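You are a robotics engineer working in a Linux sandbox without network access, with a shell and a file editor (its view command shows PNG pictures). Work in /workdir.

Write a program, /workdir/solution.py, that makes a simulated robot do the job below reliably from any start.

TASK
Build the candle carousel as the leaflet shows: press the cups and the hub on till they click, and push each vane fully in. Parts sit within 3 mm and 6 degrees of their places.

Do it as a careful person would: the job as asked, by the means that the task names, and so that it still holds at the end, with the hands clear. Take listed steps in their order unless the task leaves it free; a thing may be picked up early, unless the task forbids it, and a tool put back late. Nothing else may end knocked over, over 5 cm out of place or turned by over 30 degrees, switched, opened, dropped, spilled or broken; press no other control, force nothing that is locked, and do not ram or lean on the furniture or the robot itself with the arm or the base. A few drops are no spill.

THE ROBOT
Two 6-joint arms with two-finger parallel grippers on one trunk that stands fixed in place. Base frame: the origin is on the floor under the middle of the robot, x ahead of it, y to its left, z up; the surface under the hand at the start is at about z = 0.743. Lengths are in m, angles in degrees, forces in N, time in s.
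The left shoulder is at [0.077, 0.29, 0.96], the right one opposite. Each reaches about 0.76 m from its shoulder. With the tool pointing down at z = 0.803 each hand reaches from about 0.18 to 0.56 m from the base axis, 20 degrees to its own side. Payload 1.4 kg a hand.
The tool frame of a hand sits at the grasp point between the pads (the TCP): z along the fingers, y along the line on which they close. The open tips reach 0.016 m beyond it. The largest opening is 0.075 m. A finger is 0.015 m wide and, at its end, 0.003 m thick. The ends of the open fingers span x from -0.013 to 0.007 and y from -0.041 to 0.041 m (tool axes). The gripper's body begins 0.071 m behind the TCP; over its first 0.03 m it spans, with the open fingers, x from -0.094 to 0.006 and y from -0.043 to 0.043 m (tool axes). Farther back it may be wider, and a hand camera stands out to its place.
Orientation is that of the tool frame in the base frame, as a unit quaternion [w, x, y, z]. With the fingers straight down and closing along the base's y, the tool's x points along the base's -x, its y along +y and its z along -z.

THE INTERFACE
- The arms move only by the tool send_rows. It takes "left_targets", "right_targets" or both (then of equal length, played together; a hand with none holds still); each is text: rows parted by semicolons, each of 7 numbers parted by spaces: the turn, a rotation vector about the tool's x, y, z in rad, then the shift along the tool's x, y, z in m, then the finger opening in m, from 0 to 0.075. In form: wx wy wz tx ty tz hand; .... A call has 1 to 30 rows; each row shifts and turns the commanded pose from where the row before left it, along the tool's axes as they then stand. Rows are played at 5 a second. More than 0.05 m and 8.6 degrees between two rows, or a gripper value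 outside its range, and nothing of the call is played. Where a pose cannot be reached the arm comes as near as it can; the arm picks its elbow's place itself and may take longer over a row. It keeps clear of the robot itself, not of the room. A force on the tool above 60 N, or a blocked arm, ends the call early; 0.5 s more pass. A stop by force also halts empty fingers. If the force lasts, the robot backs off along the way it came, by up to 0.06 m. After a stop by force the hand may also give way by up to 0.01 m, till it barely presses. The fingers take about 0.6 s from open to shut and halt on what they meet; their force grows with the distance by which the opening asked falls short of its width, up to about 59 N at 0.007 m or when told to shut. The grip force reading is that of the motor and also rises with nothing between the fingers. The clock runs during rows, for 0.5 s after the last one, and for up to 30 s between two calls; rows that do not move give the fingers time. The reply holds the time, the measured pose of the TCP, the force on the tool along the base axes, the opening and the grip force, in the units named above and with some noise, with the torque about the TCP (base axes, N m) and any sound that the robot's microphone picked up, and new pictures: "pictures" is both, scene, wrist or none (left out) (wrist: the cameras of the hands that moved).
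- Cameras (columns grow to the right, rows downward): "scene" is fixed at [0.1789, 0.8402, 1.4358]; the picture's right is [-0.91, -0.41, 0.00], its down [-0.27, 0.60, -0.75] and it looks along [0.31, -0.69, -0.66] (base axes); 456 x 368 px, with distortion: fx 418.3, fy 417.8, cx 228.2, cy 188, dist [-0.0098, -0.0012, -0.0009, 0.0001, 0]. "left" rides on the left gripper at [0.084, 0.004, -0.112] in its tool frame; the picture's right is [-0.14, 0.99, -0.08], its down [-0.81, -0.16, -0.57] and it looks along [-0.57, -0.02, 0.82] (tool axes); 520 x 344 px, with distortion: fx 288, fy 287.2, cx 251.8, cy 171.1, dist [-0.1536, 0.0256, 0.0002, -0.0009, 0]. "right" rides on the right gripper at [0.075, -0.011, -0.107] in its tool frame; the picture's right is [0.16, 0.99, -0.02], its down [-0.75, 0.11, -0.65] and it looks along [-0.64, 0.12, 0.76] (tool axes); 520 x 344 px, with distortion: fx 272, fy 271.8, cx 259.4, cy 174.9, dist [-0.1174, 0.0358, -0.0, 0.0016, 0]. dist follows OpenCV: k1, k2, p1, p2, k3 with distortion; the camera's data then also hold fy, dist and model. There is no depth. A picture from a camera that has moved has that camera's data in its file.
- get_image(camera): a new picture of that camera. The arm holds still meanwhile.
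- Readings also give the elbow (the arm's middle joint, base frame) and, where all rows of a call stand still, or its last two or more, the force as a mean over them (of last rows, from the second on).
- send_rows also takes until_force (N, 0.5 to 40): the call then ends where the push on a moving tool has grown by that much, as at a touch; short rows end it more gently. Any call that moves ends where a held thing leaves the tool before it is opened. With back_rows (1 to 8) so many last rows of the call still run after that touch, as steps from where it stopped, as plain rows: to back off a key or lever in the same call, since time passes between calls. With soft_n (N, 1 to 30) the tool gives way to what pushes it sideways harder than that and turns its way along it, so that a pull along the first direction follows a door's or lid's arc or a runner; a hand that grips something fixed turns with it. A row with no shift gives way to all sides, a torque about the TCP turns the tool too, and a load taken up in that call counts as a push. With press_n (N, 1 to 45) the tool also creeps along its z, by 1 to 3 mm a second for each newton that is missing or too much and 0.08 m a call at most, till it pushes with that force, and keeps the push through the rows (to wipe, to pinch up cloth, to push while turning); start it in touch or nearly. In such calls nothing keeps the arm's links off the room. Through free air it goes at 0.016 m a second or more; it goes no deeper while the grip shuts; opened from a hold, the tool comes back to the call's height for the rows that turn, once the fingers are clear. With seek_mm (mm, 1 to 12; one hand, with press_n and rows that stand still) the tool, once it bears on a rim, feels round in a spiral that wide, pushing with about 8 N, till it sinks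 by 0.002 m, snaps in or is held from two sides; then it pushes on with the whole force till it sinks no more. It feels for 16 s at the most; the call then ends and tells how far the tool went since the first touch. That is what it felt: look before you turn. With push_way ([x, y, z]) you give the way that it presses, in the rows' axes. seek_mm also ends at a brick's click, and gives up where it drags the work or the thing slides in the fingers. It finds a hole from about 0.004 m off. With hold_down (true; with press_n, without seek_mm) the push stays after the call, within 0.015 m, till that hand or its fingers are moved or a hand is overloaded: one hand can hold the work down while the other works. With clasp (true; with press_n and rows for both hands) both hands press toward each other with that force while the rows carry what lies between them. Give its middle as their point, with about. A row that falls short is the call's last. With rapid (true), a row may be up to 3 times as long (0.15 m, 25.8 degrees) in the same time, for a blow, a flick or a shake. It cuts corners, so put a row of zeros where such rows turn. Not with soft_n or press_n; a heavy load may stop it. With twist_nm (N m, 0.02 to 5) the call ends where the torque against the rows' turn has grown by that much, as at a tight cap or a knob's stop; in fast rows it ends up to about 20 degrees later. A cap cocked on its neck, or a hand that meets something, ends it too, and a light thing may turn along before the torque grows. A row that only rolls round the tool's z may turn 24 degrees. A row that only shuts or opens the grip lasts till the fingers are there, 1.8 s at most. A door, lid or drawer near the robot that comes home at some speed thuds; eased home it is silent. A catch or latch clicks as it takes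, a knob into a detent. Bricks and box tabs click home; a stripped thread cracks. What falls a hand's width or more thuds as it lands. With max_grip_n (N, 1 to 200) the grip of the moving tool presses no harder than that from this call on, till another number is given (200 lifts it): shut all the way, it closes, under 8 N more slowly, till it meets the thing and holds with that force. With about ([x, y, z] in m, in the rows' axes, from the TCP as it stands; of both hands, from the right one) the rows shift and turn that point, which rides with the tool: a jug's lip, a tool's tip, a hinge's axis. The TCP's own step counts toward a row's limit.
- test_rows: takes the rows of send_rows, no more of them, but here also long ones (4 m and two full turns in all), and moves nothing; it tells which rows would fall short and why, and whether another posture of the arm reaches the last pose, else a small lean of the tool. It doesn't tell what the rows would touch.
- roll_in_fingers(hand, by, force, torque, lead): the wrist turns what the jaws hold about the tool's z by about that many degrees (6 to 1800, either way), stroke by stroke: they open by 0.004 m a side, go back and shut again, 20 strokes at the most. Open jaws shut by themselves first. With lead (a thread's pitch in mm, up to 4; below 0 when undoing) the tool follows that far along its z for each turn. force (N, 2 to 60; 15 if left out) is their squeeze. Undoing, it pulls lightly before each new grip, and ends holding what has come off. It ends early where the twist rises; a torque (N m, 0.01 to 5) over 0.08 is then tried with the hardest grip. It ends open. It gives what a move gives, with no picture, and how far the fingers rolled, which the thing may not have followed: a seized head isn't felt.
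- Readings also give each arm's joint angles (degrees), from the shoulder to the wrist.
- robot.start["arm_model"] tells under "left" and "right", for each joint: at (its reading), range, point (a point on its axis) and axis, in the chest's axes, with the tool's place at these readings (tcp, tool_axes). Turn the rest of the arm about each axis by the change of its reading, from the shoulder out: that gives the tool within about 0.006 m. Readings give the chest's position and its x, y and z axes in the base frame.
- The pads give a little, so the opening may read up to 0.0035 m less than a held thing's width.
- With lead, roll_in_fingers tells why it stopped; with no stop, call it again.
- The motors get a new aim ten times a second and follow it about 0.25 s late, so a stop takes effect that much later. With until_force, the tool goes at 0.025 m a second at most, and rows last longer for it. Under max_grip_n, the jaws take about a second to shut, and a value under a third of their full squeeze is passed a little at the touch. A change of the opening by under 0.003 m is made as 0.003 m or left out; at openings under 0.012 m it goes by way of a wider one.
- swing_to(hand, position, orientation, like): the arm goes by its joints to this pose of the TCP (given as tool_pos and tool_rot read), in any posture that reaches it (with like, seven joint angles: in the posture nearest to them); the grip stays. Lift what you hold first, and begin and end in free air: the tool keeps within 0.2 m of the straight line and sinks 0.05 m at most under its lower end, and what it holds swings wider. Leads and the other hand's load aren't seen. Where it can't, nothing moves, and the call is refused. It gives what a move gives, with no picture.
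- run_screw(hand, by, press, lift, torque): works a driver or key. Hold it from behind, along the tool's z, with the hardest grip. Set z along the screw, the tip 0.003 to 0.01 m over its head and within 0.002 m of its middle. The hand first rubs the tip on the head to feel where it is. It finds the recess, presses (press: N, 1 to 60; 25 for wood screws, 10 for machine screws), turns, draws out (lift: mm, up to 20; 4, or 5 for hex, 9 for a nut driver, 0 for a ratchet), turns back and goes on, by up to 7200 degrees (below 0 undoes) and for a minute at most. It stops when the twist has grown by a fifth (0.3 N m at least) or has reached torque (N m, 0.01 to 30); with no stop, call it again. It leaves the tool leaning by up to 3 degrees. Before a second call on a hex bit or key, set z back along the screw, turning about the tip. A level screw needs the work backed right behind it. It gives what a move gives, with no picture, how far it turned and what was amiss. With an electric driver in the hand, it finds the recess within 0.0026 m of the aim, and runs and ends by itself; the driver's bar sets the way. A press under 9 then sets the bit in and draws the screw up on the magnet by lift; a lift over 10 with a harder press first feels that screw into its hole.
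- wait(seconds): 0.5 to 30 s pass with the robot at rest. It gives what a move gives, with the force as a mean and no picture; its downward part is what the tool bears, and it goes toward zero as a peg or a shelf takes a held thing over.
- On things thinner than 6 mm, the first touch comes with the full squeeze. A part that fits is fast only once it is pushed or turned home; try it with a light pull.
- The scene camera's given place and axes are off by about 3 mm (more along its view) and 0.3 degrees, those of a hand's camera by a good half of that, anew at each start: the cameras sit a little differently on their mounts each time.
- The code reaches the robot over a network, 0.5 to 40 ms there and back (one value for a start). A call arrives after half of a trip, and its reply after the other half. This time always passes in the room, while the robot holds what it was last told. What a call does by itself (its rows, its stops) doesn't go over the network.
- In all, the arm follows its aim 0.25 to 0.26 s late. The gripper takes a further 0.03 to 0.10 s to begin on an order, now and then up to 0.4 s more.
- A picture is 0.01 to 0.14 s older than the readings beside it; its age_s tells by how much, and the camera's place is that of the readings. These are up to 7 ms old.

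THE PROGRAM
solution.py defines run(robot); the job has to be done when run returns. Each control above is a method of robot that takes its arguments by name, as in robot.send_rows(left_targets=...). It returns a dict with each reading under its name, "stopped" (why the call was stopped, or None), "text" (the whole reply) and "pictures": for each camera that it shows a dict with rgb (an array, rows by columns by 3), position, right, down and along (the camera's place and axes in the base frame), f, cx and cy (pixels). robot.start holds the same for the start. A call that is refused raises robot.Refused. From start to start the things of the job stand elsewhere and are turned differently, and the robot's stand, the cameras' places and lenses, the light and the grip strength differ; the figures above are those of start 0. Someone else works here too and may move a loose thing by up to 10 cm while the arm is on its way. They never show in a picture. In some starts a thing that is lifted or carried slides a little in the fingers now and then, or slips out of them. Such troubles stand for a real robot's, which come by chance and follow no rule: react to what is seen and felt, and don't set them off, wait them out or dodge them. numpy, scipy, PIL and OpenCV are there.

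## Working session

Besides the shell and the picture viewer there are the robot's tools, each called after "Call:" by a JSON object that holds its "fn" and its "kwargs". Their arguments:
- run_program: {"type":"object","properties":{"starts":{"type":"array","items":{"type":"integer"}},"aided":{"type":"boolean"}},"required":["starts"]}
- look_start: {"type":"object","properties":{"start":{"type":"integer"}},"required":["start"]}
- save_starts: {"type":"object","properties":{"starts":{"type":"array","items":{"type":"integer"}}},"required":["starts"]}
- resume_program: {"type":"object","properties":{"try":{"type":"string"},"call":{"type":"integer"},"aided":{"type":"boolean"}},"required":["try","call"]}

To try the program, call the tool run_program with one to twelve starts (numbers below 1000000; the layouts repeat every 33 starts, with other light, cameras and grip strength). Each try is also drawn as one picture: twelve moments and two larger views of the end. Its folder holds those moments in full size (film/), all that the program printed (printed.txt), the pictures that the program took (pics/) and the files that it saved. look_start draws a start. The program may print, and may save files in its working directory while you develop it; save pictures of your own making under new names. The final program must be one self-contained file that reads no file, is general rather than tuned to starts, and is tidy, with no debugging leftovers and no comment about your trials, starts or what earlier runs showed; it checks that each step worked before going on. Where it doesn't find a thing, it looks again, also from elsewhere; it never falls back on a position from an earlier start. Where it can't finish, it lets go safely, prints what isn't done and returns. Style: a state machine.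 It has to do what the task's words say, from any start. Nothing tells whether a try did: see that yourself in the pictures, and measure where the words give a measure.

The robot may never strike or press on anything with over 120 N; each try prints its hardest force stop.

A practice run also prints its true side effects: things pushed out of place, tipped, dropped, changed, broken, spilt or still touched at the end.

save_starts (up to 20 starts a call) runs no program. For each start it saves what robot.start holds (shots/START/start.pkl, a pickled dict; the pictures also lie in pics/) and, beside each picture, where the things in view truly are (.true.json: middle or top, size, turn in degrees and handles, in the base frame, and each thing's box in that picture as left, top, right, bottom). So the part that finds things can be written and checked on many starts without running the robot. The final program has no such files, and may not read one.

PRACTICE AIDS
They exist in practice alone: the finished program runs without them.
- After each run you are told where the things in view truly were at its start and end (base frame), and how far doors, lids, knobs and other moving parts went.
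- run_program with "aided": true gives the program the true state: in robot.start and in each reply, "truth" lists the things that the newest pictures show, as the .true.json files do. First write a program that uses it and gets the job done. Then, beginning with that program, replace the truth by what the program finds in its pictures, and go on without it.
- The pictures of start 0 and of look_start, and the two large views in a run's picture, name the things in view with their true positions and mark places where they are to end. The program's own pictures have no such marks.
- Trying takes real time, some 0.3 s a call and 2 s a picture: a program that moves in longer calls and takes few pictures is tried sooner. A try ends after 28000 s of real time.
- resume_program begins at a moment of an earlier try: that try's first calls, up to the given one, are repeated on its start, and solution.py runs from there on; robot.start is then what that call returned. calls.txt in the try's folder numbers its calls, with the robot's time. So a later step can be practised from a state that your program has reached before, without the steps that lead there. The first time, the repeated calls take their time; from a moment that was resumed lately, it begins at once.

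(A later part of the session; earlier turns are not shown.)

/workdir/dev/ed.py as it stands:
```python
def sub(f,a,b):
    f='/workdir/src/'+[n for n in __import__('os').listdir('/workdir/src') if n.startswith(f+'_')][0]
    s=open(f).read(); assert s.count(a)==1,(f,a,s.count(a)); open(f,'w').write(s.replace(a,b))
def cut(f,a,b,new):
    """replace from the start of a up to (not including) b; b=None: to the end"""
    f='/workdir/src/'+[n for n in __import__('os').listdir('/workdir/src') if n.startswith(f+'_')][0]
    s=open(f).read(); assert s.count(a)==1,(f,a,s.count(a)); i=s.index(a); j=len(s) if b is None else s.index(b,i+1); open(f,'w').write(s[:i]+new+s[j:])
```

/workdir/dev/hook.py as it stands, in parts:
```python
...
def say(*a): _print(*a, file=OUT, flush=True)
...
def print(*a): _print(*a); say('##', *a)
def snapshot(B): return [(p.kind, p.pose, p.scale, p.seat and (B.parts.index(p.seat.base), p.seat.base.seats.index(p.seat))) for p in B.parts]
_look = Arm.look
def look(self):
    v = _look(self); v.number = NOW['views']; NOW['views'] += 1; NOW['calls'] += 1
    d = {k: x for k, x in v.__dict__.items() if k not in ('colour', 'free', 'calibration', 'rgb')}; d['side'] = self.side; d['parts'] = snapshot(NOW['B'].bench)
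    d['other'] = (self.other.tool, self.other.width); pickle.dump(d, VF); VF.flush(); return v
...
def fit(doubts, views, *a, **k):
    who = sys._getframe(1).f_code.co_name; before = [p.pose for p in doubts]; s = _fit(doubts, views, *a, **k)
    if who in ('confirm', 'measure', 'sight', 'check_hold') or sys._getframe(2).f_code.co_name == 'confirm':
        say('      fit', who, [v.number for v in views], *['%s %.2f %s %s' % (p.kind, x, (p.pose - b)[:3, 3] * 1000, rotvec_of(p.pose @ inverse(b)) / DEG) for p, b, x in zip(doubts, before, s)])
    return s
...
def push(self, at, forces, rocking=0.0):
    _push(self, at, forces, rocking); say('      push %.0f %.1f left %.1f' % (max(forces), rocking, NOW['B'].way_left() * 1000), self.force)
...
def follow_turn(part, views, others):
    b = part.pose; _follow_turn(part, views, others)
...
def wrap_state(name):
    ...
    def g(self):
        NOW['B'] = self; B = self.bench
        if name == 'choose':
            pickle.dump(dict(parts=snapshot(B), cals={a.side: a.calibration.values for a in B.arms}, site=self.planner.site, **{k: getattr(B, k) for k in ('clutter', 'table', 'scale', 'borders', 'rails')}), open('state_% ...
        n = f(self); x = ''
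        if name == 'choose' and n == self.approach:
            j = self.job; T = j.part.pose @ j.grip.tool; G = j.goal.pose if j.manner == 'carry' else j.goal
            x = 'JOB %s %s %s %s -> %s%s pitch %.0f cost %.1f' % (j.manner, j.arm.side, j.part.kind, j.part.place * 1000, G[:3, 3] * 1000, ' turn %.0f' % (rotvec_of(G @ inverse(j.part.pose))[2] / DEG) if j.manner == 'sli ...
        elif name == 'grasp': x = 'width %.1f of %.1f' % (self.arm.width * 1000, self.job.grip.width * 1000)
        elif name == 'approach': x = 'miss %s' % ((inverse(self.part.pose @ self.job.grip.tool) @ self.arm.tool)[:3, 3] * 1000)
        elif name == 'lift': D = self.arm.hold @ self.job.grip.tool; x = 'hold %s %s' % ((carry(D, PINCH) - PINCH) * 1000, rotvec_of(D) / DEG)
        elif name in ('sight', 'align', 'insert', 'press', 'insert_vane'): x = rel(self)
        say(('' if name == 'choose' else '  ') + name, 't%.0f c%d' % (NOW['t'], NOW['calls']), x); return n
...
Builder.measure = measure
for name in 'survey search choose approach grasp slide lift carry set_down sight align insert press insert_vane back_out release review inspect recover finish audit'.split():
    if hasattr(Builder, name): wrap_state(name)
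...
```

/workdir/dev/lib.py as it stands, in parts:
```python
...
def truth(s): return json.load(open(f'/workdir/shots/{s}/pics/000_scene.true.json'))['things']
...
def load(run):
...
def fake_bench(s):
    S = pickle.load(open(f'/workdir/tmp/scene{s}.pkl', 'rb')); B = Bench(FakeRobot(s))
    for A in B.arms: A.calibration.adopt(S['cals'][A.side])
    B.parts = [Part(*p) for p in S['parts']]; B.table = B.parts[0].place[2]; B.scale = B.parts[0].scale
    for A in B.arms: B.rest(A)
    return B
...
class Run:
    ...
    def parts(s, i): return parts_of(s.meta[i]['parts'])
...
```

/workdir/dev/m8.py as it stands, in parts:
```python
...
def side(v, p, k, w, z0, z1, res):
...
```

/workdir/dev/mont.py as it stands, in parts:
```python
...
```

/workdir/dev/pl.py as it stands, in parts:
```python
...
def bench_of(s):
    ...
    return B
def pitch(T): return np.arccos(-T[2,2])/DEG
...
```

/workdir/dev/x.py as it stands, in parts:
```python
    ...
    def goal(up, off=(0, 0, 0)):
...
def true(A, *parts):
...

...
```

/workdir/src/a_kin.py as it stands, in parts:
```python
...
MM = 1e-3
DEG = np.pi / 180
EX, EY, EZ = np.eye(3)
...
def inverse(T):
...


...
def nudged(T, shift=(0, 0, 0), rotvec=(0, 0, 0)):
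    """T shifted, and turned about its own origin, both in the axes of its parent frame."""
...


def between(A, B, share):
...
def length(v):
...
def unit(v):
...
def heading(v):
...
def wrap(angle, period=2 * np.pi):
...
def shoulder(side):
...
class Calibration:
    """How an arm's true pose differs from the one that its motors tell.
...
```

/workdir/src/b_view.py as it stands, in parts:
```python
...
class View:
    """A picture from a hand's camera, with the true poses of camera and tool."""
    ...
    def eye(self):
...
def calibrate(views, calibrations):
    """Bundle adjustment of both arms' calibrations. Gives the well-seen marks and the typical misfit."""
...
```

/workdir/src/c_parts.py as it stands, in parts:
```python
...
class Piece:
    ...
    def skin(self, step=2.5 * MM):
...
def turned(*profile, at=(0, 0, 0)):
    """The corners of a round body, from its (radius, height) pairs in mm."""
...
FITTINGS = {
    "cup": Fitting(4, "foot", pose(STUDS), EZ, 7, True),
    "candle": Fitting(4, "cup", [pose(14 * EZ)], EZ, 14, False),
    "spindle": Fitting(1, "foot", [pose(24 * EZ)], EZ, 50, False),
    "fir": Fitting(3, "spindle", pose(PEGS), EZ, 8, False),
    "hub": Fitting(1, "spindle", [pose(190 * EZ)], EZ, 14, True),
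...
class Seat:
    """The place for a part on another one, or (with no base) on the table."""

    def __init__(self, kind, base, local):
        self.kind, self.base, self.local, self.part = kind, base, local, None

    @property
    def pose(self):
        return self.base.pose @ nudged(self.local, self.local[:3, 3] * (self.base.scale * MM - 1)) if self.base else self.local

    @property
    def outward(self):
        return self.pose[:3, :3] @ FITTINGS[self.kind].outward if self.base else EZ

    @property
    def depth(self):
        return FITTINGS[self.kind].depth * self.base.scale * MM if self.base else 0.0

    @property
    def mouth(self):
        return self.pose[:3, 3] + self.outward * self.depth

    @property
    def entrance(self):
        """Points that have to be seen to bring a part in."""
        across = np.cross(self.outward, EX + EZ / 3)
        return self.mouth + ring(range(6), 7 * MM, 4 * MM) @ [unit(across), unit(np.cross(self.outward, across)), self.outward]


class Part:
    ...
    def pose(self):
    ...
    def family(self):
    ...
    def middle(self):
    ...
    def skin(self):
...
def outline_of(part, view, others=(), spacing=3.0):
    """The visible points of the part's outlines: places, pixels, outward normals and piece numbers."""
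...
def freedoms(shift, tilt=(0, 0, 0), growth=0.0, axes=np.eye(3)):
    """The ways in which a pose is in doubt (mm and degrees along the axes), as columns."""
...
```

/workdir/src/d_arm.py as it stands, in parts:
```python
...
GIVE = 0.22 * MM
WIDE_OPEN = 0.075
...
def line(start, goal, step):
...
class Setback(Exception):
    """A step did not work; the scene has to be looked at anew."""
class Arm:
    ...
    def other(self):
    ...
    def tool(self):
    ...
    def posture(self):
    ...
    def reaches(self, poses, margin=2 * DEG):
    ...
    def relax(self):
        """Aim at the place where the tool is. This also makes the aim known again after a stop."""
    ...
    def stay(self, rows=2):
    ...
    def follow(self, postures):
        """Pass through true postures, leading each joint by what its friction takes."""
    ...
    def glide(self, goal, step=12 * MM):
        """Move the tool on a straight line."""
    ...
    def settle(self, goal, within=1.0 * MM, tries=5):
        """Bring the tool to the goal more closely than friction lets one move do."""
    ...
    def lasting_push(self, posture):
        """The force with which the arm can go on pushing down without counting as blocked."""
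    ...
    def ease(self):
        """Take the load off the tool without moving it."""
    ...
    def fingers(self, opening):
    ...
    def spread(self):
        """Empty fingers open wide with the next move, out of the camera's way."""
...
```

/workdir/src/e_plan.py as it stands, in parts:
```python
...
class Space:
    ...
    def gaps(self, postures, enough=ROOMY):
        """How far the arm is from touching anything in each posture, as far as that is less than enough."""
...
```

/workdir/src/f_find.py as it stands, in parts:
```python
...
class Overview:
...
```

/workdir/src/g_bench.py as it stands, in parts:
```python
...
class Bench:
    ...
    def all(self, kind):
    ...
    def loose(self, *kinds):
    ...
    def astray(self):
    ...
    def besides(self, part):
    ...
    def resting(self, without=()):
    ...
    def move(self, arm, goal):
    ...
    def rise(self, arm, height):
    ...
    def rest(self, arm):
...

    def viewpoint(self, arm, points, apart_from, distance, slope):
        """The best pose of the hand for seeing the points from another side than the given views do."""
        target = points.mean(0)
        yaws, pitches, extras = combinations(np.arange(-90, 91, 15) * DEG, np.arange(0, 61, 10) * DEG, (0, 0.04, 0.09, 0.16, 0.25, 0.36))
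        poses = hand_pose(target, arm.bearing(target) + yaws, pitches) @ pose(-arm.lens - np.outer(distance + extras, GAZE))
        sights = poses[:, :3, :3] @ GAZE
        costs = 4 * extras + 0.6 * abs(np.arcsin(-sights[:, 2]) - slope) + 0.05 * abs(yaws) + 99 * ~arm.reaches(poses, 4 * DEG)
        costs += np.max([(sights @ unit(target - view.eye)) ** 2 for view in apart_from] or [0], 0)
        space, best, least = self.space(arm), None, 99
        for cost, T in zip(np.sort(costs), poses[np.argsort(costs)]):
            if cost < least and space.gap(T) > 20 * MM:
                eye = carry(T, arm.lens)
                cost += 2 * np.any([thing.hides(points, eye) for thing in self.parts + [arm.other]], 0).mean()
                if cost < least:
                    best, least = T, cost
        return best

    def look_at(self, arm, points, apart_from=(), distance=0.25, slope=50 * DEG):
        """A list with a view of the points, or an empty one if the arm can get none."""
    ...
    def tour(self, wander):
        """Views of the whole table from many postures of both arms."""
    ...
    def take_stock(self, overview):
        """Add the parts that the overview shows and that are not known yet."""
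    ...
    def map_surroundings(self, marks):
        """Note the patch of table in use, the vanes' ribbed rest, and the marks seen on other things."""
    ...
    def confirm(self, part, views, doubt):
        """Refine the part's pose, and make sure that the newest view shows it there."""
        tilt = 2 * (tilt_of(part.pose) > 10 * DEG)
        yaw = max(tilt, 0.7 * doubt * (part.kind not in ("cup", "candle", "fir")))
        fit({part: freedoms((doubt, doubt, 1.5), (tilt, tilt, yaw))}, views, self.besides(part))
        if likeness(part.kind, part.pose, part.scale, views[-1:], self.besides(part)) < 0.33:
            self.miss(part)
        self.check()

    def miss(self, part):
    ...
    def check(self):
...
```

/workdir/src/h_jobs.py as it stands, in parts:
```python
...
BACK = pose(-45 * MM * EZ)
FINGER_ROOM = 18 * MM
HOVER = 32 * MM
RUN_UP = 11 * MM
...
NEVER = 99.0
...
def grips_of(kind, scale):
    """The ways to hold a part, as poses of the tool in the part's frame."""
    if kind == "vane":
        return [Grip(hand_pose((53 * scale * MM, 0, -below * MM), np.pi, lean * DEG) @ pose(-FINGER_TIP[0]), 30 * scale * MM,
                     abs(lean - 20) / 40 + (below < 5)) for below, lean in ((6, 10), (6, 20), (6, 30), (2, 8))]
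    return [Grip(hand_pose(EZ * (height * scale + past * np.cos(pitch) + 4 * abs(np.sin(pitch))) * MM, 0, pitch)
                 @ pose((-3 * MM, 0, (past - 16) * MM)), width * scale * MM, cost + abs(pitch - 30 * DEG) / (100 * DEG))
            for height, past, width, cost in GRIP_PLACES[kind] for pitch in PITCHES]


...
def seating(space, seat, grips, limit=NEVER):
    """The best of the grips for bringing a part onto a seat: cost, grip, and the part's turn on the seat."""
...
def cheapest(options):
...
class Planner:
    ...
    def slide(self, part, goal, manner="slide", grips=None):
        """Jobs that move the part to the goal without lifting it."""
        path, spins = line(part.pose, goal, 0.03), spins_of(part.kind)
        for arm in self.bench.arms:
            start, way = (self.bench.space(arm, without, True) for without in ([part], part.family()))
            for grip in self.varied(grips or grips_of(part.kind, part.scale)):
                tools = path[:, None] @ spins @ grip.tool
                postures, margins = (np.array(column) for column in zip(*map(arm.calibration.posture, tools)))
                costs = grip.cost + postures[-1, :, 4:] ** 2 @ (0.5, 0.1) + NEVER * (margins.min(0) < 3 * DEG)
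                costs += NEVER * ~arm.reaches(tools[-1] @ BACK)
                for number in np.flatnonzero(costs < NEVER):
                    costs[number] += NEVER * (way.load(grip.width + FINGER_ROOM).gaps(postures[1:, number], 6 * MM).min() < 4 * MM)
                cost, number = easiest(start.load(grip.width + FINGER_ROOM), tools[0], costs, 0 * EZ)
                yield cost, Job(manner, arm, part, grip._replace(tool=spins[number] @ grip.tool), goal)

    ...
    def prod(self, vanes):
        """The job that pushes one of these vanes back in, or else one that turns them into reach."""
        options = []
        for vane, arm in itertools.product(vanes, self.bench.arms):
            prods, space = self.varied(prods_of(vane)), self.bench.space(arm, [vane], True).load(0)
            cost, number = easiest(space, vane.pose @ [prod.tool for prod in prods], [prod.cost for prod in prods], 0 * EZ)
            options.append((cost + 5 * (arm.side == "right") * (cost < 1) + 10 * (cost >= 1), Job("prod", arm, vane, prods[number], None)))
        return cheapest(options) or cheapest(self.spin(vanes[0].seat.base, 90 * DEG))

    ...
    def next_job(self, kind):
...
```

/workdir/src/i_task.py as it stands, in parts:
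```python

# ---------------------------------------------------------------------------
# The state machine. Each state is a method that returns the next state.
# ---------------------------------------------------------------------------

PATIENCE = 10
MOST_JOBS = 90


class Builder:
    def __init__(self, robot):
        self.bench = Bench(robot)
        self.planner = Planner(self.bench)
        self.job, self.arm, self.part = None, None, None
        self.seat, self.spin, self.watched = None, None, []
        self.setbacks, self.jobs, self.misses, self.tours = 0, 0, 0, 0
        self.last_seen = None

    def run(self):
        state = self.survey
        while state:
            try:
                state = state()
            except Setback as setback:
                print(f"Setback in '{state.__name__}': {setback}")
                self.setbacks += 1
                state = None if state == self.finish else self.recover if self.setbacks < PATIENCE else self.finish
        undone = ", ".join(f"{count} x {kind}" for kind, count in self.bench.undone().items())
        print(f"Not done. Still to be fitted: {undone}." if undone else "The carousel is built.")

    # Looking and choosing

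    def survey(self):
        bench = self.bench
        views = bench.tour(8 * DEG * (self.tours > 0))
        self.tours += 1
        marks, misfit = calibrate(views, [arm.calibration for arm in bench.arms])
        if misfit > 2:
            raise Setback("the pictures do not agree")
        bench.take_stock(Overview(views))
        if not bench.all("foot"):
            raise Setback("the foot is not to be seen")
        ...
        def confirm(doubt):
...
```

```bash
cd /workdir/dev; cat > _e.py <<'EOF'
from ed import *
sub('h','cost + 5 * (arm.side == "right") * (cost < 1) + 10 * (cost >= 1), Job','cost, Job')
cut('g','    def look(self','    def viewpoint','''    def showing(self, part, views):
        """Those of the views in which the part should be well seen."""
        return [view for view in views if length(part.middle() - view.eye) < 0.6 and len(outline_of(part, view, self.besides(part))[0]) >= 25]

    def likeness(self, part, views):
        return likeness(part.kind, part.pose, part.scale, views, self.besides(part))

    def look(self, arm):
        """A view from where the arm is. Counts for each loose part how many views in a row have failed to show it."""
        view = arm.look()
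        for part in self.resting():
            if not part.seat and self.showing(part, [view]):
                part.missed = part.missed + 1 if self.likeness(part, [view]) < 0.25 else 0
        return view

''')
sub('g','''        if likeness(part.kind, part.pose, part.scale, views[-1:], self.besides(part)) < 0.33:
''','''        newest = self.showing(part, views)[-1:]
        if newest and self.likeness(part, newest) < 0.33:
''')
open('/workdir/src/i_task.py','w').write('''

# ---------------------------------------------------------------------------
# The state machine. Each state is a method that returns the next state.
# ---------------------------------------------------------------------------

PATIENCE = 10
MOST_JOBS = 110
MOST_TOURS = 4
MOST_AUDITS = 4


class Builder:
    def __init__(self, robot):
        self.bench = Bench(robot)
        self.planner = Planner(self.bench)
        self.job, self.arm, self.part, self.origin = None, None, None, None
        self.seat, self.spin, self.watched = None, None, []
        self.setbacks, self.jobs, self.misses, self.tours, self.audits = 0, 0, 0, 0, 0
        self.slack = []

    def run(self):
        state = self.survey
        while state:
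            try:
                state = state()
            except Setback as setback:
                print(f"Setback in '{state.__name__}': {setback}")
                self.setbacks += 1
                state = None if state == self.finish else self.recover if self.setbacks < PATIENCE + 3 else self.finish
        undone = [f"{count} x {kind} not fitted" for kind, count in self.bench.undone().items()]
        undone += [f"{len(self.slack)} x vane not fully in"] if self.slack else []
        print(f"Not done: {', '.join(undone)}." if undone else "The carousel is built.")

    def go_on(self):
        return self.carry if self.arm and self.arm.held else self.choose

    # Looking and choosing

    def survey(self):
        bench = self.bench
        self.tours += 1
        if self.tours > MOST_TOURS:
            self.setbacks = max(self.setbacks, PATIENCE)
            return self.go_on()
        views = bench.tour(8 * DEG * (self.tours > 1))
        if not bench.foot:
            marks, misfit = calibrate(views, [arm.calibration for arm in bench.arms])
            if misfit > 2:
                return self.survey
        bench.take_stock(Overview(views))
        if not bench.foot or bench.foot in bench.astray():
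            return self.survey
        if bench.borders is None:
            bench.map_surroundings(marks)
        bench.unseen_height = 0.0
        return self.go_on()

    def search(self):
        """Find a part that is not where it was, with the hands kept above it wherever it may be."""
        bench, views = self.bench, []
        part, count = bench.astray()[0], len(bench.parts)
        place = np.array([*part.middle()[:2], bench.table])
        bench.unseen_height = np.ptp(np.concatenate([member.skin() for member in part.family()])[:, 2])
        if part is bench.foot:
            self.planner.site = None
        else:
            bench.parts.remove(part)
        for arm in bench.arms:
            bench.rise(arm, max(bench.table + bench.unseen_height + 0.05 - arm.tool[2, 3], 0))
        for arm in sorted(bench.arms, key=lambda arm: length(place - shoulder(arm.side)) + bool(arm.held)):
            bench.rest(arm.other)
            arm.spread()
            for _ in range(3):
                views += bench.look_at(arm, place, views, 0.3, 60 * DEG)
            bench.miss(part)
            bench.take_stock(Overview(views, place[:2] - 0.25, place[:2] + 0.25))
            if len(bench.parts) >= count and part not in bench.astray():
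                bench.unseen_height = 0.0
                return self.search if bench.astray() else self.go_on()
        return self.survey

    def choose(self):
        bench = self.bench
        kind = next(iter(bench.undone()), None)
        self.jobs += 1
        if self.jobs > MOST_JOBS or self.setbacks >= PATIENCE:
            return self.finish
        if bench.astray():
            return self.search
        if not kind and not self.slack:
            return self.audit
        if kind and not bench.loose(kind):
            return self.survey
        self.planner.whim = min(0.3 * self.setbacks, 1.0)
        self.job = self.planner.next_job(kind) if kind else self.planner.prod(self.slack)
        if self.job is None:
            bench.miss((bench.loose(kind) or self.slack)[0])
            raise Setback(f"no way to fit a {kind or 'vane'}")
        self.arm, self.part, self.origin = self.job.arm, self.job.part, self.job.part.pose
        self.seat, self.misses, self.watched = self.job.goal if self.job.manner == "carry" else None, 0, []
        return self.approach

    # Taking and moving a part

    def approach(self):
        bench, arm, part, grip = self.bench, self.arm, self.part, self.job.grip
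        bench.rest(arm.other)
        arm.spread()
        views = bench.look_at(arm, (part.pose @ grip.tool)[:3, 3], distance=0.22) if not part.seat else []
        bench.confirm(part, views, 4)
        arm.opening = min(grip.width + FINGER_ROOM, WIDE_OPEN)
        bench.move(arm, part.pose @ grip.tool @ BACK)
        views.append(bench.look(arm))
        bench.confirm(part, views, 3)
        arm.glide(part.pose @ grip.tool @ between(np.eye(4), BACK, 0.4))
        views.append(arm.look())
        bench.confirm(part, views, 2)
        arm.settle(part.pose @ grip.tool)
        return {"rake": self.rake, "prod": self.prod}.get(self.job.manner, self.grasp)

    def grasp(self):
        arm, part = self.arm, self.part
        arm.fingers(0)
        if not -5.5 * MM < arm.width - self.job.grip.width < 4 * MM or self.empty():
            self.bench.miss(part)
            raise Setback(f"the fingers did not close on the {part.kind} as they should")
        arm.held, arm.hold = part, inverse(arm.tool) @ part.pose
        return self.lift if self.job.manner == "carry" else self.slide

    def empty(self):
        return self.arm.width < 0.3 * self.job.grip.width

    def slide(self):
        arm = self.arm
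        arm.follow(arm.calibration.posture(line(self.part.pose, self.job.goal, 6 * MM) @ inverse(arm.hold))[0])
        arm.settle(self.job.goal @ inverse(arm.hold), 2 * MM, 3)
        return self.release

    def rake(self):
        stroke = self.job.goal[:3, 3] - self.origin[:3, 3]
        self.arm.glide(nudged(self.arm.tool, stroke + RUN_UP * unit(stroke)), 5 * MM)
        self.part.pose = nudged(self.part.pose, stroke)
        return self.release

    def prod(self):
        arm, vane, start = self.arm, self.part, self.arm.tool
        self.slack.remove(vane)
        arm.glide(nudged(start, MM * EZ - (RUN_UP + vane.seat.way_left(vane) + 6 * MM) * vane.seat.outward), 1.5 * MM)
        arm.glide(start, 1.5 * MM)
        vane.pose = vane.seat.pose
        self.withdraw(arm)
        return self.choose

    def lift(self):
        self.arm.glide(nudged(self.arm.tool, 20 * MM * EZ), 6 * MM)
        self.bench.rise(self.arm, 0.07)
        return self.carry

    def check_hold(self, views):
        """See how the part sits in the fingers; it may have slid or turned between the pads."""
        arm, part = self.arm, self.part
        if self.empty():
            raise Setback(f"the {part.kind} has left the fingers")
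        trials = []
        for shift, doubt in ((0, 2), (0, 6), (-18, 6), (-36, 6)):
            trial = Part(part.kind, nudged(part.pose, shift * MM * EZ), part.scale)
            ways = freedoms((doubt, 1.5, doubt), (1.5, doubt, 1.5), axes=arm.tool[:3, :3])
            trials.append((0.04 * len(trials) - fit({trial: ways}, views, self.bench.besides(part))[0], trial))
        part.pose = cheapest(trials).pose
        arm.hold = inverse(arm.tool) @ part.pose

    def carry(self):
        bench, arm, part = self.bench, self.arm, self.part
        self.check_hold([bench.look(arm)])
        bench.rest(arm.other)
        space, grips = bench.space(arm), [self.job.grip._replace(tool=inverse(arm.hold), cost=0)]
        cost, _, self.spin = seating(space, self.seat, grips)
        if cost >= NEVER or self.misses > 3 or self.setbacks >= PATIENCE:
            spots = [(0, Seat(part.kind, None, self.origin))] if part.kind == "vane" else self.planner.spots(part, [arm])
            ways = [(extra, spot, *seating(space, spot, grips)) for extra, spot in spots]
            way = cheapest((extra + cost, (spot, spin)) for extra, spot, cost, _, spin in ways)
            if not way:
                raise Setback(f"no place for the {part.kind}")
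            self.seat, self.spin = way
        else:
            bench.check()
        bench.move(arm, self.over_seat(self.seat.depth + HOVER))
        return self.sight if self.seat.base else self.set_down

    def set_down(self):
        self.check_hold([self.arm.look()])
        self.arm.settle(self.over_seat(10 * MM), 2 * MM)
        self.arm.glide(self.over_seat(-3 * MM), 2 * MM)
        return self.release

    # Fitting it

    def over_seat(self, out):
        """The tool's pose with the part this far out of its seat."""
        return nudged(self.seat.pose @ self.spin, out * self.seat.outward) @ inverse(self.arm.hold)

    def way_left(self):
        return self.seat.way_left(self.part)

    def sight(self):
        bench, arm, base = self.bench, self.arm, self.seat.base
        views = [bench.look(arm)]
        bench.check()
        watching = bench.look_at(arm.other, self.seat.entrance, views + self.watched[-1:], 0.17, 25 * DEG)
        self.watched += watching
        views += watching
        self.check_hold(views)
        if base.kind == "hub" or self.part.kind == "fir":
            follow_turn(base, views, bench.besides(base))
        if fit({base: freedoms((3, 3, 2), (0, 0, 2))}, views, bench.besides(base), 1.5 * MM)[0] < 0.3:
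            bench.miss(base)
        bench.check()
        return self.align

    def measure(self, doubt):
        """Fit the part and its base to the pictures of both hands. Tells how well the worse of them shows."""
        arm, part = self.arm, self.part
        views = [arm.look()] + ([arm.other.look()] if self.watched else [])
        ways = {self.seat.base: freedoms((doubt, doubt, 1), (0, 0, doubt)), part: freedoms([doubt] * 3, [doubt] * 3)}
        scores = fit(ways, views, self.bench.parts + self.bench.arms, 1.5 * MM)
        arm.hold = inverse(arm.tool) @ part.pose if arm.held else arm.hold
        return min(scores)

    def align(self):
        for clearance in (12, 5, 4, 4):
            self.arm.settle(self.over_seat(self.seat.depth + clearance * MM), (0.6 + 0.1 * clearance) * MM, 3)
            expected = self.part.place - self.seat.mouth
            if self.measure(1.5) < 0.25:
                raise Setback(f"the {self.part.kind} does not show over its seat")
            if clearance < 10 and length(self.part.place - self.seat.mouth - expected) < 1.2 * MM:
                break
        self.arm.settle(self.over_seat(self.seat.depth + 3 * MM), 0.6 * MM)
        self.arm.sounds = ""
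        return self.insert_vane if self.part.kind == "vane" else self.insert

    def insert(self):
        out = self.seat.depth + 3 * MM
        while out > 0 and self.way_left() < out + 3 * MM:
            out -= 2 * MM if out > self.seat.depth - 4 * MM else min(6 * MM, out)
            self.arm.glide(self.over_seat(out), 2 * MM)
        return self.press

    def is_home(self):
        if FITTINGS[self.part.kind].clicks:
            return "snap" in self.arm.sounds or "click" in self.arm.sounds
        return self.way_left() < 2.5 * MM

    def work_in(self, force):
        """Push on the part, and rock it if that is not enough. Tells how far it went."""
        arm, before = self.arm, self.way_left()
        steady = min(force, arm.lasting_push(arm.posture))
        surge = np.interp(range(10), (3, 5, 6, 8), (steady, force, force, steady))
        for forces, rocking in (([steady] * 3, 0), (surge, 0.3 if force > 7 else 0.15), ([steady] * 2, 0)):
            arm.push(self.over_seat(max(self.way_left() + GIVE * steady, 0)), forces, rocking)
            if self.is_home() and not rocking:
                break
        return before - self.way_left()

    def press(self):
        for force in (5, 12, 20, 28, 35, 42, 48, 54) if FITTINGS[self.part.kind].clicks else (4, 7):
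            while self.work_in(force) > 5 * MM and not self.is_home():
                pass
            if self.is_home():
                self.arm.ease()
                return self.release
        self.arm.ease()
        return self.back_out

    def insert_vane(self):
        for out in (self.seat.depth - 7 * MM, -3 * MM):
            self.arm.glide(self.over_seat(out), 1.5 * MM)
            self.measure(3)
            if self.way_left() > max(out + 5 * MM, 3 * MM):
                return self.back_out
        self.arm.glide(self.over_seat(self.way_left() + MM), 1.5 * MM)
        return self.release

    def back_out(self):
        print(f"The {self.part.kind} did not go home; trying again.")
        self.misses += 1
        self.arm.glide(nudged(self.arm.tool, (self.seat.depth + HOVER - self.way_left()) * self.seat.outward), 2 * MM)
        return self.sight if self.misses < 4 else self.carry

    def release(self):
        self.let_go(self.arm)
        return self.inspect if self.seat and self.seat.base else self.review

    def let_go(self, arm):
        arm.held = None
        if arm.opening == 0 and arm.width > 2 * MM:
            arm.fingers(arm.width + 14 * MM)
        self.withdraw(arm)

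    def withdraw(self, arm):
        for share in (1, 0.6, 0.3):
            away = arm.tool @ between(np.eye(4), BACK, share)
            if arm.reaches(away, 0):
                arm.glide(away, 6 * MM)
                return

    # Checking

    def review(self):
        """See where a part has come to stand that was set down, slid or turned."""
        bench, arm, part = self.bench, self.arm, self.part
        if self.seat:
            part.pose = self.seat.pose @ self.spin
        views = [arm.look()]
        arm.spread()
        views += bench.look_at(arm, part.middle(), views, 0.22, 35 * DEG)
        follow_turn(part, views, bench.parts)
        bench.confirm(part, views, 4)
        return self.choose

    def inspect(self):
        """See whether the part has stayed in its seat with the fingers off it."""
        part, seat = self.part, self.seat
        part.pose = seat.pose @ self.spin
        if self.measure(2.5) < 0.3:
            self.bench.miss(part)
            raise Setback(f"the {part.kind} did not stay in its place")
        if self.way_left() > 4 * MM and part.kind in ("candle", "spindle", "fir") and self.misses < 4:
            return self.regrip
        part.seat, seat.part, part.pose = seat, part, seat.pose @ self.spin
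        self.setbacks, self.tours = 0, 1
        print(f"A {part.kind} is fitted.")
        return self.choose

    def regrip(self):
        arm = self.arm
        arm.settle(self.part.pose @ inverse(arm.hold))
        arm.fingers(0)
        arm.held = self.part
        return self.back_out

    def audit(self):
        """Look the whole carousel over. The vanes sit loosely, and work on the others may have shaken them outward."""
        bench, views = self.bench, []
        hub, vanes = bench.all("hub")[0], bench.all("vane")
        for arm in bench.arms:
            bench.rest(arm.other)
            arm.spread()
            views += bench.look_at(arm, hub.middle(), views, 0.25, 70 * DEG)
            views += bench.look_at(arm, hub.place - 0.06 * EZ, views, 0.33, 30 * DEG)
        follow_turn(hub, views, bench.parts)
        ways = {vane: freedoms((4, 0.5, 0.5), (1, 2, 2), axes=vane.pose[:3, :3]) for vane in vanes}
        fit({hub: freedoms((2, 2, 1.5), (0.5, 0.5, 1)), **ways}, views, bench.parts + bench.arms)
        self.audits += 1
        self.slack = [vane for vane in vanes if self.audits == 1 or vane.seat.way_left(vane) > 2 * MM]
        return self.choose if self.slack and self.audits < MOST_AUDITS else self.finish

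    # Setbacks and the end

    def recover(self):
        bench, arm = self.bench, self.arm
        for each in bench.arms:
            each.relax()
        if arm and arm.held and self.empty():
            bench.miss(arm.held)
            arm.held = None
        if arm and arm.held and self.seat:
            self.misses += 1
            if length(self.part.place - self.seat.mouth) < self.seat.depth + 15 * MM:
                arm.glide(nudged(arm.tool, (self.seat.depth + HOVER - self.way_left()) * self.seat.outward), 4 * MM)
        elif arm:
            self.arm = None
            self.let_go(arm)
        return self.survey if not bench.foot else self.search if bench.astray() else self.go_on()

    def finish(self):
        for arm in self.bench.arms:
            if arm.held:
                arm.relax()
                self.let_go(arm)
        for arm in self.bench.arms:
            self.bench.rest(arm)


def run(robot):
    Builder(robot).run()
''')
sub('c','''    @property
    def entrance''','''    def way_left(self, part):
        return (part.place - self.pose[:3, 3]) @ self.outward

    @property
    def entrance''')
EOF
python _e.py
python - <<'EOF'
f='/workdir/dev/hook.py'; s=open(f).read()
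s=s.replace("""    v = _look(self); v.number""","""    self.stay(1); r = self.robot.get_image(camera=self.side); v = View(r['pictures'][self.side], self); v.truth = r.get('truth'); vanes(v.truth); v.number""")
s=s.replace("_look = Arm.look\n","""def vanes(T):
    T = T.get('things') if isinstance(T, dict) else T
    if not T: return
    at = lambda t: np.array(t.get('middle', t.get('top'))) * 1000
    c = [at(t) for t in T if 'hub' in t['name']] or [at(t) for t in T if 'spindle' in t['name']]; V = [at(t) - c[0] for t in T if c and 'vane' in t['name'] and at(t)[2] > 900 and length((at(t) - c[0])[:2]) < 85]
    if V: say('      true vanes', 'hub' * any('hub' in t['name'] for t in T), *['%.0f:%.1f' % (heading(v) / DEG, length(v[:2]) - 65.6 * NOW['B'].bench.scale) for v in sorted(V, key=heading)])
""")
s=s.replace("'sight', 'check_hold') or sys._getframe(2).f_code.co_name == 'confirm'","'sight', 'check_hold', 'audit') or (who == 'likeness' and s[0] < 0.36 and sys._getframe(3).f_code.co_name in ('confirm', 'look')) or (who == 'find_standing' and NOW['views'] > 28)")
s=s.replace("G = j.goal.pose if j.manner == 'carry' else j.goal","G = j.goal.pose if j.manner == 'carry' else T if j.goal is None else j.goal")
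s=s.replace("elif name == 'lift': D","elif name == 'audit': x = str(np.array([p.seat.way_left(p) for p in B.all('vane')]) * 1000) + str(np.array([heading(p.seat.outward) for p in B.all('vane')]) / DEG)\n        elif name in ('search', 'survey'): x = 'parts %d' % len(B.parts)\n        elif name == 'carry': D")
s=s.replace("finish audit'","finish audit rake prod regrip'")
open(f,'w').write(s)
EOF
python -c "
import json;print(json.load(open('/workdir/shots/0/pics/000_scene.true.json'))['things'][:2])"; grep -n truth x.py | head -3
sed -i 's/B.table = B.parts\[0\].place\[2\]/B.foot = B.parts[0]; B.unseen_height = 0; B.table = B.parts[0].place[2]/' pl.py lib.py
cat >> pl.py <<'EOF'
    if not B.undone():
        V=B.all('vane'); o=[]
        while V:
            j=P.prod(V)
            if not j or j.manner!='prod': o.append('SPIN' if j else 'STUCK'); break
            V.remove(j.part); o.append('%s%d:%.1f'%(j.arm.side[0],pitch(j.part.pose@j.grip.tool)+.5,j.grip.cost))
        print('   prods',*o)
EOF
(OMP_NUM_THREADS=1 python pl.py 2 52 5 > ../tmp/p1.txt 2>&1 &  OMP_NUM_THREADS=1 python pl.py 53 47 8 > ../tmp/p2.txt 2>&1; wait); cat ../tmp/p1.txt ../tmp/p2.txt
```

```text
[{'name': 'carousel foot', 'centre': [0.483, 0.079, 0.778], 'size': [0.213, 0.213, 0.07], 'yaw': -70.0, 'tilt': 0, 'foot_top_z': [0.743, 0.813], 'box': [201, 155, 285, 212]}, {'name': 'carousel spindle', 'centre': [0.631, -0.128, 0.84], 'size': [0.115, 0.115, 0.195], 'yaw': -159.0, 'tilt': 0, 'foot_top_z': [0.743, 0.938], 'box': [204, 69, 244, 141]}]
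86:    T = A.robot.get_image(camera=A.side).get('truth', []); out = ''
2 [ 0.46 -0.09] n 28 68s >Rcan29 [Rfoo29 117] Rcup21 Rcup21 Rcup13 Rcup21 Rcan29 Lcan29 Rcan29 Lcan45 Rspi52 Lfir45 [Lspi29 -30] Rfir45 [Rspi29 60] [Rspi29 60] Lfir45 Rhub37 Lvan10:1.9 [Lvan25 70] Lvan20:1.7 [Rhub29 75] Lvan10:2.5 [Rhub29 60] Lvan20:1.4 [Rhub29 60] Lvan20:2.0 [Rhub29 45] STUCK [array([0.48, 0.27])]
52 [ 0.41 -0.11] n 27 74s [Lfoo29 58] Rcup29 Rcup21 Rcup21 Rcup13 Rcan29 Lcan29 Lcan29 Rcan29 Rspi29 Lfir45:1.3 [Lspi29 -45] Rfir52:1.4 Rfir45:2.2 Rhub21 Lvan10:2.0 [Lvan20 60] [Lvan20 70] Lvan8:4.2 [Rhub29 45] Lvan10:2.3 [Rhub29 45] Lvan20:1.7 [Rhub29 60] Lvan20:1.7 [Rhub29 60] Lvan30:2.0
   prods r15:0.1 l15:0.1 r15:0.3 l30:0.1 r30:0.6 r30:0.6
5 [0.46 0.03] n 32 65s >Lcup29 >Lfir29 >Rcup29 [Lfoo52 206] Lcup21 Rcup21 Lcup21 Rcup29:1.3 Lcan29 Lcan29 Rcan29 Lcan29 Rspi37 Lfir45 Rfir45 [Rspi29 60] Lfir45:1.9 Lhub29 Lvan20 [Lvan25 60] Lvan30:1.2 [Lvan40 120] [Lhub29 45] Lvan20 [Lhub29 45] Lvan30:1.1 [Lhub29 75] [Lvan40 60] Lvan30:1.1 [Lhub29 45] [Lvan50 120] Lvan30:1.2
   prods l15:0.1 r15:0.1 r15:0.1 l30:0.6 r30:0.6 l45:1.6
53 [ 0.42 -0.13] n 31 48s >Rcup29 [Rfoo29 143] Rcup29 Rcup21 Rcup21 Rcup37 Rcan29 Rcan29 Lcan29 Rcan29 Rspi45 Rfir45 Rfir45 [Rspi29 30] Lfir45 Rhub37 Lvan10:1.9 [Lvan40 70] [Lvan40 r50] [Lvan40 30] Lvan10:3.9 [Lvan35 50] [Rhub29 30] Lvan20 [Rhub29 60] [Lvan30 70] Lvan20 [Rhub29 60] [Lvan45 140] Lvan20 [Rhub29 60] STUCK [array([0.56, 0.18])]
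47 [ 0.43 -0.08] n 33 61s >Rcup29 >Rcup29 [Rfoo37 177] Rcup21 Rcup21 Rcup21 Rcup13 Lcan29 Lcan29 Rcan29 Rcan29 Rspi45 [Lspi29 30] Rfir45 [Lspi29 30] Lfir45 Rfir63:3.4 Rhub29 Lvan20 [Lvan25 70] [Rhub29 30] Lvan20 [Lvan40 140] [Rhub29 60] Lvan20 [Rhub29 60] Lvan20 [Rhub29 60] [Lvan20 70] Lvan20 [Rhub29 60] [Lvan35 130] Lvan30
   prods r15:0.1 l30:0.1 r15:0.3 l45:0.2 l45:0.9 r30:0.6
8 [0.4  0.01] n 25 61s [Rfoo29 54] Rcup29 Lcup29 Rcup21 Lcup21 Rcan29 Rcan29 Rcan37 Lcan25 Rspi29 Rfir45:1.1 [Rspi29 45] Lfir45:1.4 Lfir45:2.4 Rhub29 Lvan20 Lvan20:1.0 [Rhub29 75] Lvan10 [Rhub29 45] Lvan20 [Lhub29 60] Lvan20 [Rhub29 75] Lvan30:1.5
   prods r15:0.1 l15:0.1 r15:0.3 l15:0.3 l30:0.6 r30:0.6
```

```bash
cd /workdir/dev; sed -i "s/t.get('middle', t.get('top'))/t['centre']/" hook.py; cat > p2.py <<'EOF'
from pl import *
for s in map(int,sys.argv[1:]):
    B=bench_of(s); P=Planner(B); A=B.arms[0]; print(s,'offsets',A.calibration.values[0]/DEG,'yaw',heading(B.rails[0][:3,0])/DEG)
    for v in B.all('vane'):
        sp=B.space(A,[p for p in B.parts if p.kind!='vane' or p is v],True); o=[]
        for g in grips_of('vane',B.scale):
            T=v.pose@g.tool; q,m=A.calibration.posture(np.array([T,T@BACK,pose(0.02*EZ)@T])); o.append('%s m%.0f g%.1f'%((q[0,3:]/DEG).round().astype(int),m.min()/DEG,sp.load(g.width+FINGER_ROOM).gaps(q).min()*1000))
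        print((v.place*1000).round(),*o)
EOF
OMP_NUM_THREADS=1 python p2.py 2 53 52
```

```text
2 offsets [-0.04  0.55  0.15  2.72 -0.89  0.36] yaw -74.39910246371736
[443. 384. 750.] [ 39  10 -98] m18 g6.6 [  44   20 -104] m11 g6.6 [  51   28 -110] m4 g6.6 [ 39   8 -97] m19 g10.3
[537. 284. 751.] [  59    9 -112] m5 g7.7 [  70   18 -117] m-1 g7.7 [  84   26 -122] m-14 g7.7 [  58    7 -111] m6 g11.4
[475. 266. 751.] [  48    9 -115] m1 g8.2 [  58   17 -121] m-5 g8.2 [  69   25 -126] m-11 g8.2 [  47    7 -114] m2 g11.8
[600. 301. 751.] [  85    9 -109] m-9 g6.4 [  89   18 -114] m-19 g1.8 [  95   27 -119] m-31 g-0.1 [  85    8 -109] m-7 g10.7
[505. 401. 751.] [ 50  10 -97] m20 g7.0 [  54   20 -102] m14 g7.0 [  61   29 -107] m7 g7.0 [ 50   8 -96] m21 g10.9
[567. 419. 751.] [ 66  10 -96] m7 g7.4 [  71   20 -100] m2 g7.4 [  81   29 -105] m-6 g7.4 [ 65   8 -95] m7 g11.2
53 offsets [ 0.2   0.27 -0.36 -0.9  -0.52 -0.93] yaw -94.13262119234484
[685. 171. 754.] [  83    9 -101] m-63 g-0.2 [  86   19 -104] m-69 g1.1 [  89   28 -108] m-77 g1.3 [  83    8 -100] m-62 g-0.2
[628. 313. 754.] [ 81  10 -88] m-22 g-0.0 [ 82  20 -92] m-23 g-0.4 [ 84  30 -96] m-26 g0.1 [ 82   8 -88] m-22 g0.4
[696. 308. 754.] [ 81  10 -88] m-56 g-0.2 [ 82  20 -91] m-56 g0.0 [ 83  30 -95] m-59 g0.2 [ 81   8 -88] m-56 g-0.2
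[617. 176. 754.] [  84    9 -102] m-30 g0.5 [  87   19 -106] m-37 g3.0 [  91   28 -111] m-46 g0.7 [  84    7 -101] m-29 g0.3
[551. 181. 753.] [  71    9 -104] m2 g8.7 [  85   19 -108] m-6 g8.7 [  92   27 -113] m-16 g7.9 [  70    7 -103] m3 g12.5
[560. 318. 753.] [ 62  10 -88] m11 g9.4 [ 63  20 -92] m10 g9.4 [ 66  30 -96] m7 g9.4 [ 62   8 -87] m11 g13.1
52 offsets [ 0.16  0.54  0.1   2.12 -0.23 -4.01] yaw -87.52511972883907
[440. 224. 757.] [  44    9 -109] m8 g5.9 [  51   18 -115] m1 g5.9 [  60   26 -121] m-6 g5.9 [  43    7 -108] m9 g9.4
[502. 226. 756.] [  53    9 -107] m10 g4.7 [  60   18 -112] m5 g4.7 [  70   27 -117] m-2 g4.7 [  52    7 -106] m11 g8.4
[496. 348. 757.] [ 46  10 -91] m26 g5.3 [ 49  20 -95] m20 g5.3 [  53   29 -101] m14 g5.3 [ 46   8 -90] m27 g9.2
[435. 346. 757.] [ 37  10 -91] m26 g5.3 [ 40  20 -96] m19 g5.3 [  44   29 -102] m12 g5.3 [ 37   8 -90] m27 g9.0
[563. 229. 758.] [  67    9 -105] m7 g5.9 [  77   19 -109] m-6 g5.9 [  94   27 -114] m-12 g4.6 [  66    7 -104] m8 g9.6
[558. 351. 758.] [ 59  10 -91] m17 g5.2 [ 61  20 -95] m15 g5.2 [ 66  29 -99] m10 g5.2 [ 59   8 -90] m17 g9.1
```

```bash
cd /workdir/dev; cat > p3.py <<'EOF'
from lib import *
C=Calibration('left')
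for s in range(33):
    T=truth(s); k=T[0]['size'][0]/0.224; V=[t for t in T if 'vane' in t['name']]; o=[]
    for t in sorted(V,key=lambda t:t['centre'][0]):
        yaw=wrap(t['yaw']*DEG+np.pi/2,np.pi)-np.pi/2; P=pose(t['centre'],EZ*yaw)@pose(-0.05*k*EX)
        g=grips_of('vane',k)[0]; X=P@g.tool; q,m=C.posture(np.array([X,X@BACK,pose(0.02*EZ)@X])); o.append('(%d,%d) %d m%d'%(t['centre'][0]*1000,t['centre'][1]*1000,q[0,5]/DEG,m.min()/DEG))
    print(s,'yaw %d'%(yaw/DEG),len(V),*o[:3])
EOF
OMP_NUM_THREADS=1 python p3.py
```

```text
0 yaw -91 6 (430,332) -81 m35 (433,466) -62 m42 (497,331) -82 m34
1 yaw -87 6 (490,389) -79 m35 (496,266) -95 m21 (557,393) -80 m10
2 yaw -74 6 (456,336) -98 m18 (489,218) -115 m1 (518,353) -97 m19
3 yaw -90 6 (474,173) -105 m11 (475,307) -86 m30 (539,173) -103 m13
4 yaw -86 6 (480,465) -70 m33 (490,327) -88 m28 (548,469) -72 m5
5 yaw -103 6 (558,343) -70 m14 (588,471) -57 m-12 (617,329) -72 m-14
6 yaw -104 6 (540,144) -92 m10 (571,263) -78 m7 (603,128) -92 m-20
7 yaw -81 6 (452,338) -91 m25 (473,205) -110 m6 (510,347) -91 m25
8 yaw -79 6 (400,440) -75 m40 (428,302) -98 m18 (464,452) -78 m38
9 yaw -90 6 (445,174) -106 m10 (446,296) -88 m28 (508,174) -104 m12
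10 yaw -77 6 (467,474) -77 m34 (498,343) -95 m21 (533,489) -79 m9
11 yaw -94 6 (515,195) -97 m19 (524,321) -81 m30 (574,190) -96 m0
12 yaw -89 6 (536,328) -85 m25 (542,198) -101 m15 (608,329) -86 m-10
13 yaw -81 6 (555,369) -89 m12 (576,240) -104 m2 (618,379) -89 m-18
14 yaw -87 6 (512,335) -86 m29 (519,205) -103 m13 (579,339) -86 m2
15 yaw -88 6 (464,307) -88 m28 (467,171) -107 m9 (527,309) -88 m27
16 yaw -88 6 (444,427) -71 m41 (448,300) -89 m27 (508,429) -73 m30
17 yaw -92 6 (513,206) -97 m19 (518,330) -82 m30 (574,203) -97 m1
18 yaw -92 6 (463,251) -92 m24 (468,382) -74 m38 (530,248) -92 m24
19 yaw -88 6 (438,298) -89 m26 (443,176) -108 m8 (500,300) -89 m27
20 yaw -94 6 (547,130) -103 m5 (557,268) -87 m14 (614,125) -102 m-26
21 yaw -82 6 (421,380) -82 m33 (440,246) -104 m12 (485,389) -83 m32
22 yaw -108 6 (465,323) -66 m42 (507,451) -51 m28 (527,303) -69 m30
23 yaw -82 6 (545,370) -87 m18 (562,243) -102 m10 (603,378) -88 m-10
24 yaw -80 6 (466,388) -85 m31 (489,259) -103 m13 (527,399) -86 m23
25 yaw -96 6 (565,172) -96 m2 (579,297) -82 m4 (627,166) -95 m-27
26 yaw -113 6 (574,285) -66 m7 (623,402) -54 m-20 (629,263) -69 m-20
27 yaw -84 6 (498,476) -71 m28 (511,356) -86 m30 (556,482) -73 m0
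28 yaw -80 6 (449,404) -82 m34 (471,285) -100 m16 (511,415) -83 m30
29 yaw -94 6 (535,99) -107 m5 (546,230) -92 m18 (598,94) -105 m-24
30 yaw -93 6 (528,109) -107 m9 (535,236) -92 m24 (588,106) -105 m-17
31 yaw -93 6 (461,239) -93 m23 (468,371) -74 m39 (521,236) -93 m23
32 yaw -87 6 (555,271) -94 m14 (562,131) -110 m-3 (615,274) -94 m-14
```

```bash
cd /workdir/dev; cat > _e.py <<'EOF'
from ed import *
sub('h','((6, 10), (6, 20), (6, 30), (2, 8))','((6, -8), (6, 0), (6, 10), (6, 20), (6, 30), (2, 8))')
sub('h','abs(lean - 20) / 40 + (below < 5))','abs(lean - 20) / 50 + 2 * (below < 5))')
EOF
python _e.py; (OMP_NUM_THREADS=1 python pl.py 2 52 46 6 > ../tmp/p1.txt 2>&1 &  OMP_NUM_THREADS=1 python pl.py 53 44 48 9 > ../tmp/p2.txt 2>&1; wait); cat ../tmp/p1.txt ../tmp/p2.txt
```

```text
2 [ 0.46 -0.09] n 30 67s >Rcan29 [Rfoo29 117] Rcup21 Rcup21 Rcup13 Rcup21 Rcan29 Lcan29 Rcan29 Lcan45 Rspi52 Lfir45 [Lspi29 -30] Rfir45 [Rspi29 60] [Rspi29 60] Lfir45 Rhub37 Lvan10:1.9 [Lvan25 70] Lvan20:1.7 [Lvan20 70] [Rhub29 75] Lvan10:2.4 [Rhub29 90] Lvan0:2.4 [Rhub29 30] Lvan20:1.2 [Rhub29 60] Lvan20:2.2
   prods r15:0.1 l15:0.1 l30:0.1 r15:0.3 l45:0.9 r45:0.9
52 [ 0.41 -0.11] n 27 73s [Lfoo29 58] Rcup29 Rcup21 Rcup21 Rcup13 Rcan29 Lcan29 Lcan29 Rcan29 Rspi29 Lfir45:1.3 [Lspi29 -45] Rfir52:1.4 Rfir45:2.2 Rhub21 Lvan10:2.0 [Lvan20 60] [Lvan20 70] Lvan10:4.4 [Rhub29 45] Lvan10:2.3 [Rhub29 45] Lvan20:1.7 [Rhub29 60] Lvan20:1.7 [Rhub29 60] Lvan30:2.0
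   prods r15:0.1 l15:0.1 r15:0.3 l30:0.1 r30:0.6 r30:0.6
46 [0.42 0.  ] n 32 51s [Rfoo29 88] Rcup29 Rcup21 Rcup13 Rcup21 Lcan29 Rcan29 Rcan29 Lcan21 Rspi37 Rfir45 [Lspi29 45] Lfir45 Lfir63:3.2 Lhub29 Lvan10:1.4 [Lvan35 60] [Lvan50 r50] [Lvan40 20] [Rhub29 60] Lvan10:1.7 [Lvan35 60] [Lhub29 45] Lvan10:1.4 [Lhub29 45] Lvan20:1.0 [Rhub29 60] [Lvan30 60] Lvan20:1.1 [Rhub29 60] [Lvan45 130] Lvan30:1.3
   prods l15:0.1 r15:0.1 l15:0.3 r30:0.1 r30:0.6 l45:0.9
6 [ 0.41 -0.12] n 32 67s >Lcup29 >Rcup29 [Rfoo29 165] Rcup29 Rcup21 Rcup21 Lcup21 Lcan29 Rcan29 Rcan29 Rcan29 Rspi52 Rfir45:1.1 Lfir37:2.0 [Lspi29 60] Lfir45 Rhub21 Lvan10 [Lvan30 60] [Rhub29 30] Lvan10:1.2 [Lvan45 130] [Rhub29 45] Lvan20 [Rhub29 60] Lvan20 [Rhub29 60] [Lvan30 60] Lvan20 [Rhub29 60] [Lvan45 130] Lvan30
   prods l15:0.1 r15:0.1 r15:0.3 l30:0.6 r30:0.6 r30:0.6
53 [ 0.42 -0.13] n 32 41s >Rcup29 [Rfoo29 143] Rcup29 Rcup21 Rcup21 Rcup37 Rcan29 Rcan29 Lcan29 Rcan29 Rspi45 Rfir45 Rfir45 [Rspi29 30] Lfir45 Rhub37 Lvan10:1.8 [Lvan40 70] [Lvan40 r50] [Lvan40 30] [Rhub29 75] Lvan10:1.5 [Lvan35 50] [Rhub29 60] Lvan0:2.0 Lvan30:1.3 [Rhub29 75] [Lvan30 70] Lvan20 [Rhub29 60] [Lvan45 140] Lvan30:1.0
   prods r15:0.1 l30:0.1 r15:0.3 l45:0.2 r30:0.6 r30:0.6
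44 [ 0.43 -0.08] n 30 46s [Lfoo29 81] Rcup29 Rcup21 Rcup21 Rcup13 Lcan29 Lcan37 Rcan29 Lcan29 Rspi29 Rfir45:1.1 [Lspi29 15] Rfir52 [Lspi29 30] Lfir45 Rhub21 Lvan20:1.2 [Lvan30 60] Lvan20:1.1 [Lvan40 120] [Rhub29 60] Lvan20 [Rhub29 60] Lvan20 [Rhub29 60] [Lvan30 60] Lvan20 [Rhub29 60] [Lvan40 120] Lvan30:1.0
   prods r15:0.1 l30:0.1 r15:0.3 l30:0.6 r30:0.6 l60:1.3
48 [ 0.4  -0.13] n 28 40s >Rcup29 [Rfoo29 137] Rcup21 Lcup21 Rcup21 Rcup21 Rcan29 Rcan29 Lcan29 Rcan58 Rspi45 Rfir45 Rfir45:1.8 [Lspi29 30] Lfir45:1.4 Rhub29 Lvan10:1.4 Lvan20:2.0 [Lvan30 130] [Rhub29 75] Lvan10:1.4 [Rhub29 45] Lvan20 [Rhub29 60] Lvan20 [Rhub29 45] [Lvan25 130] Lvan30:1.1
   prods l30:0.1 r30:0.1 r15:0.3 l30:0.6 r30:0.6 r30:0.6
9 [ 0.41 -0.11] n 27 54s [Rfoo29 108] Rcup29 Rcup21 Rcup13 Rcup13 Rcan29 Rcan29 Lcan29 Rcan45 Rspi29 Lfir45 Rfir45:2.3 [Rspi29 -75] Rfir40:1.7 Rhub21 Lvan10:1.4 [Rhub29 45] Lvan10:1.5 [Lvan25 130] [Rhub29 60] Lvan10:1.4 [Rhub29 45] Lvan20:1.1 [Rhub29 60] Lvan20:1.2 [Rhub29 60] Lvan20:2.5
   prods r15:0.1 l15:0.1 r15:0.3 l45:0.2 r30:0.6 r30:0.6
```

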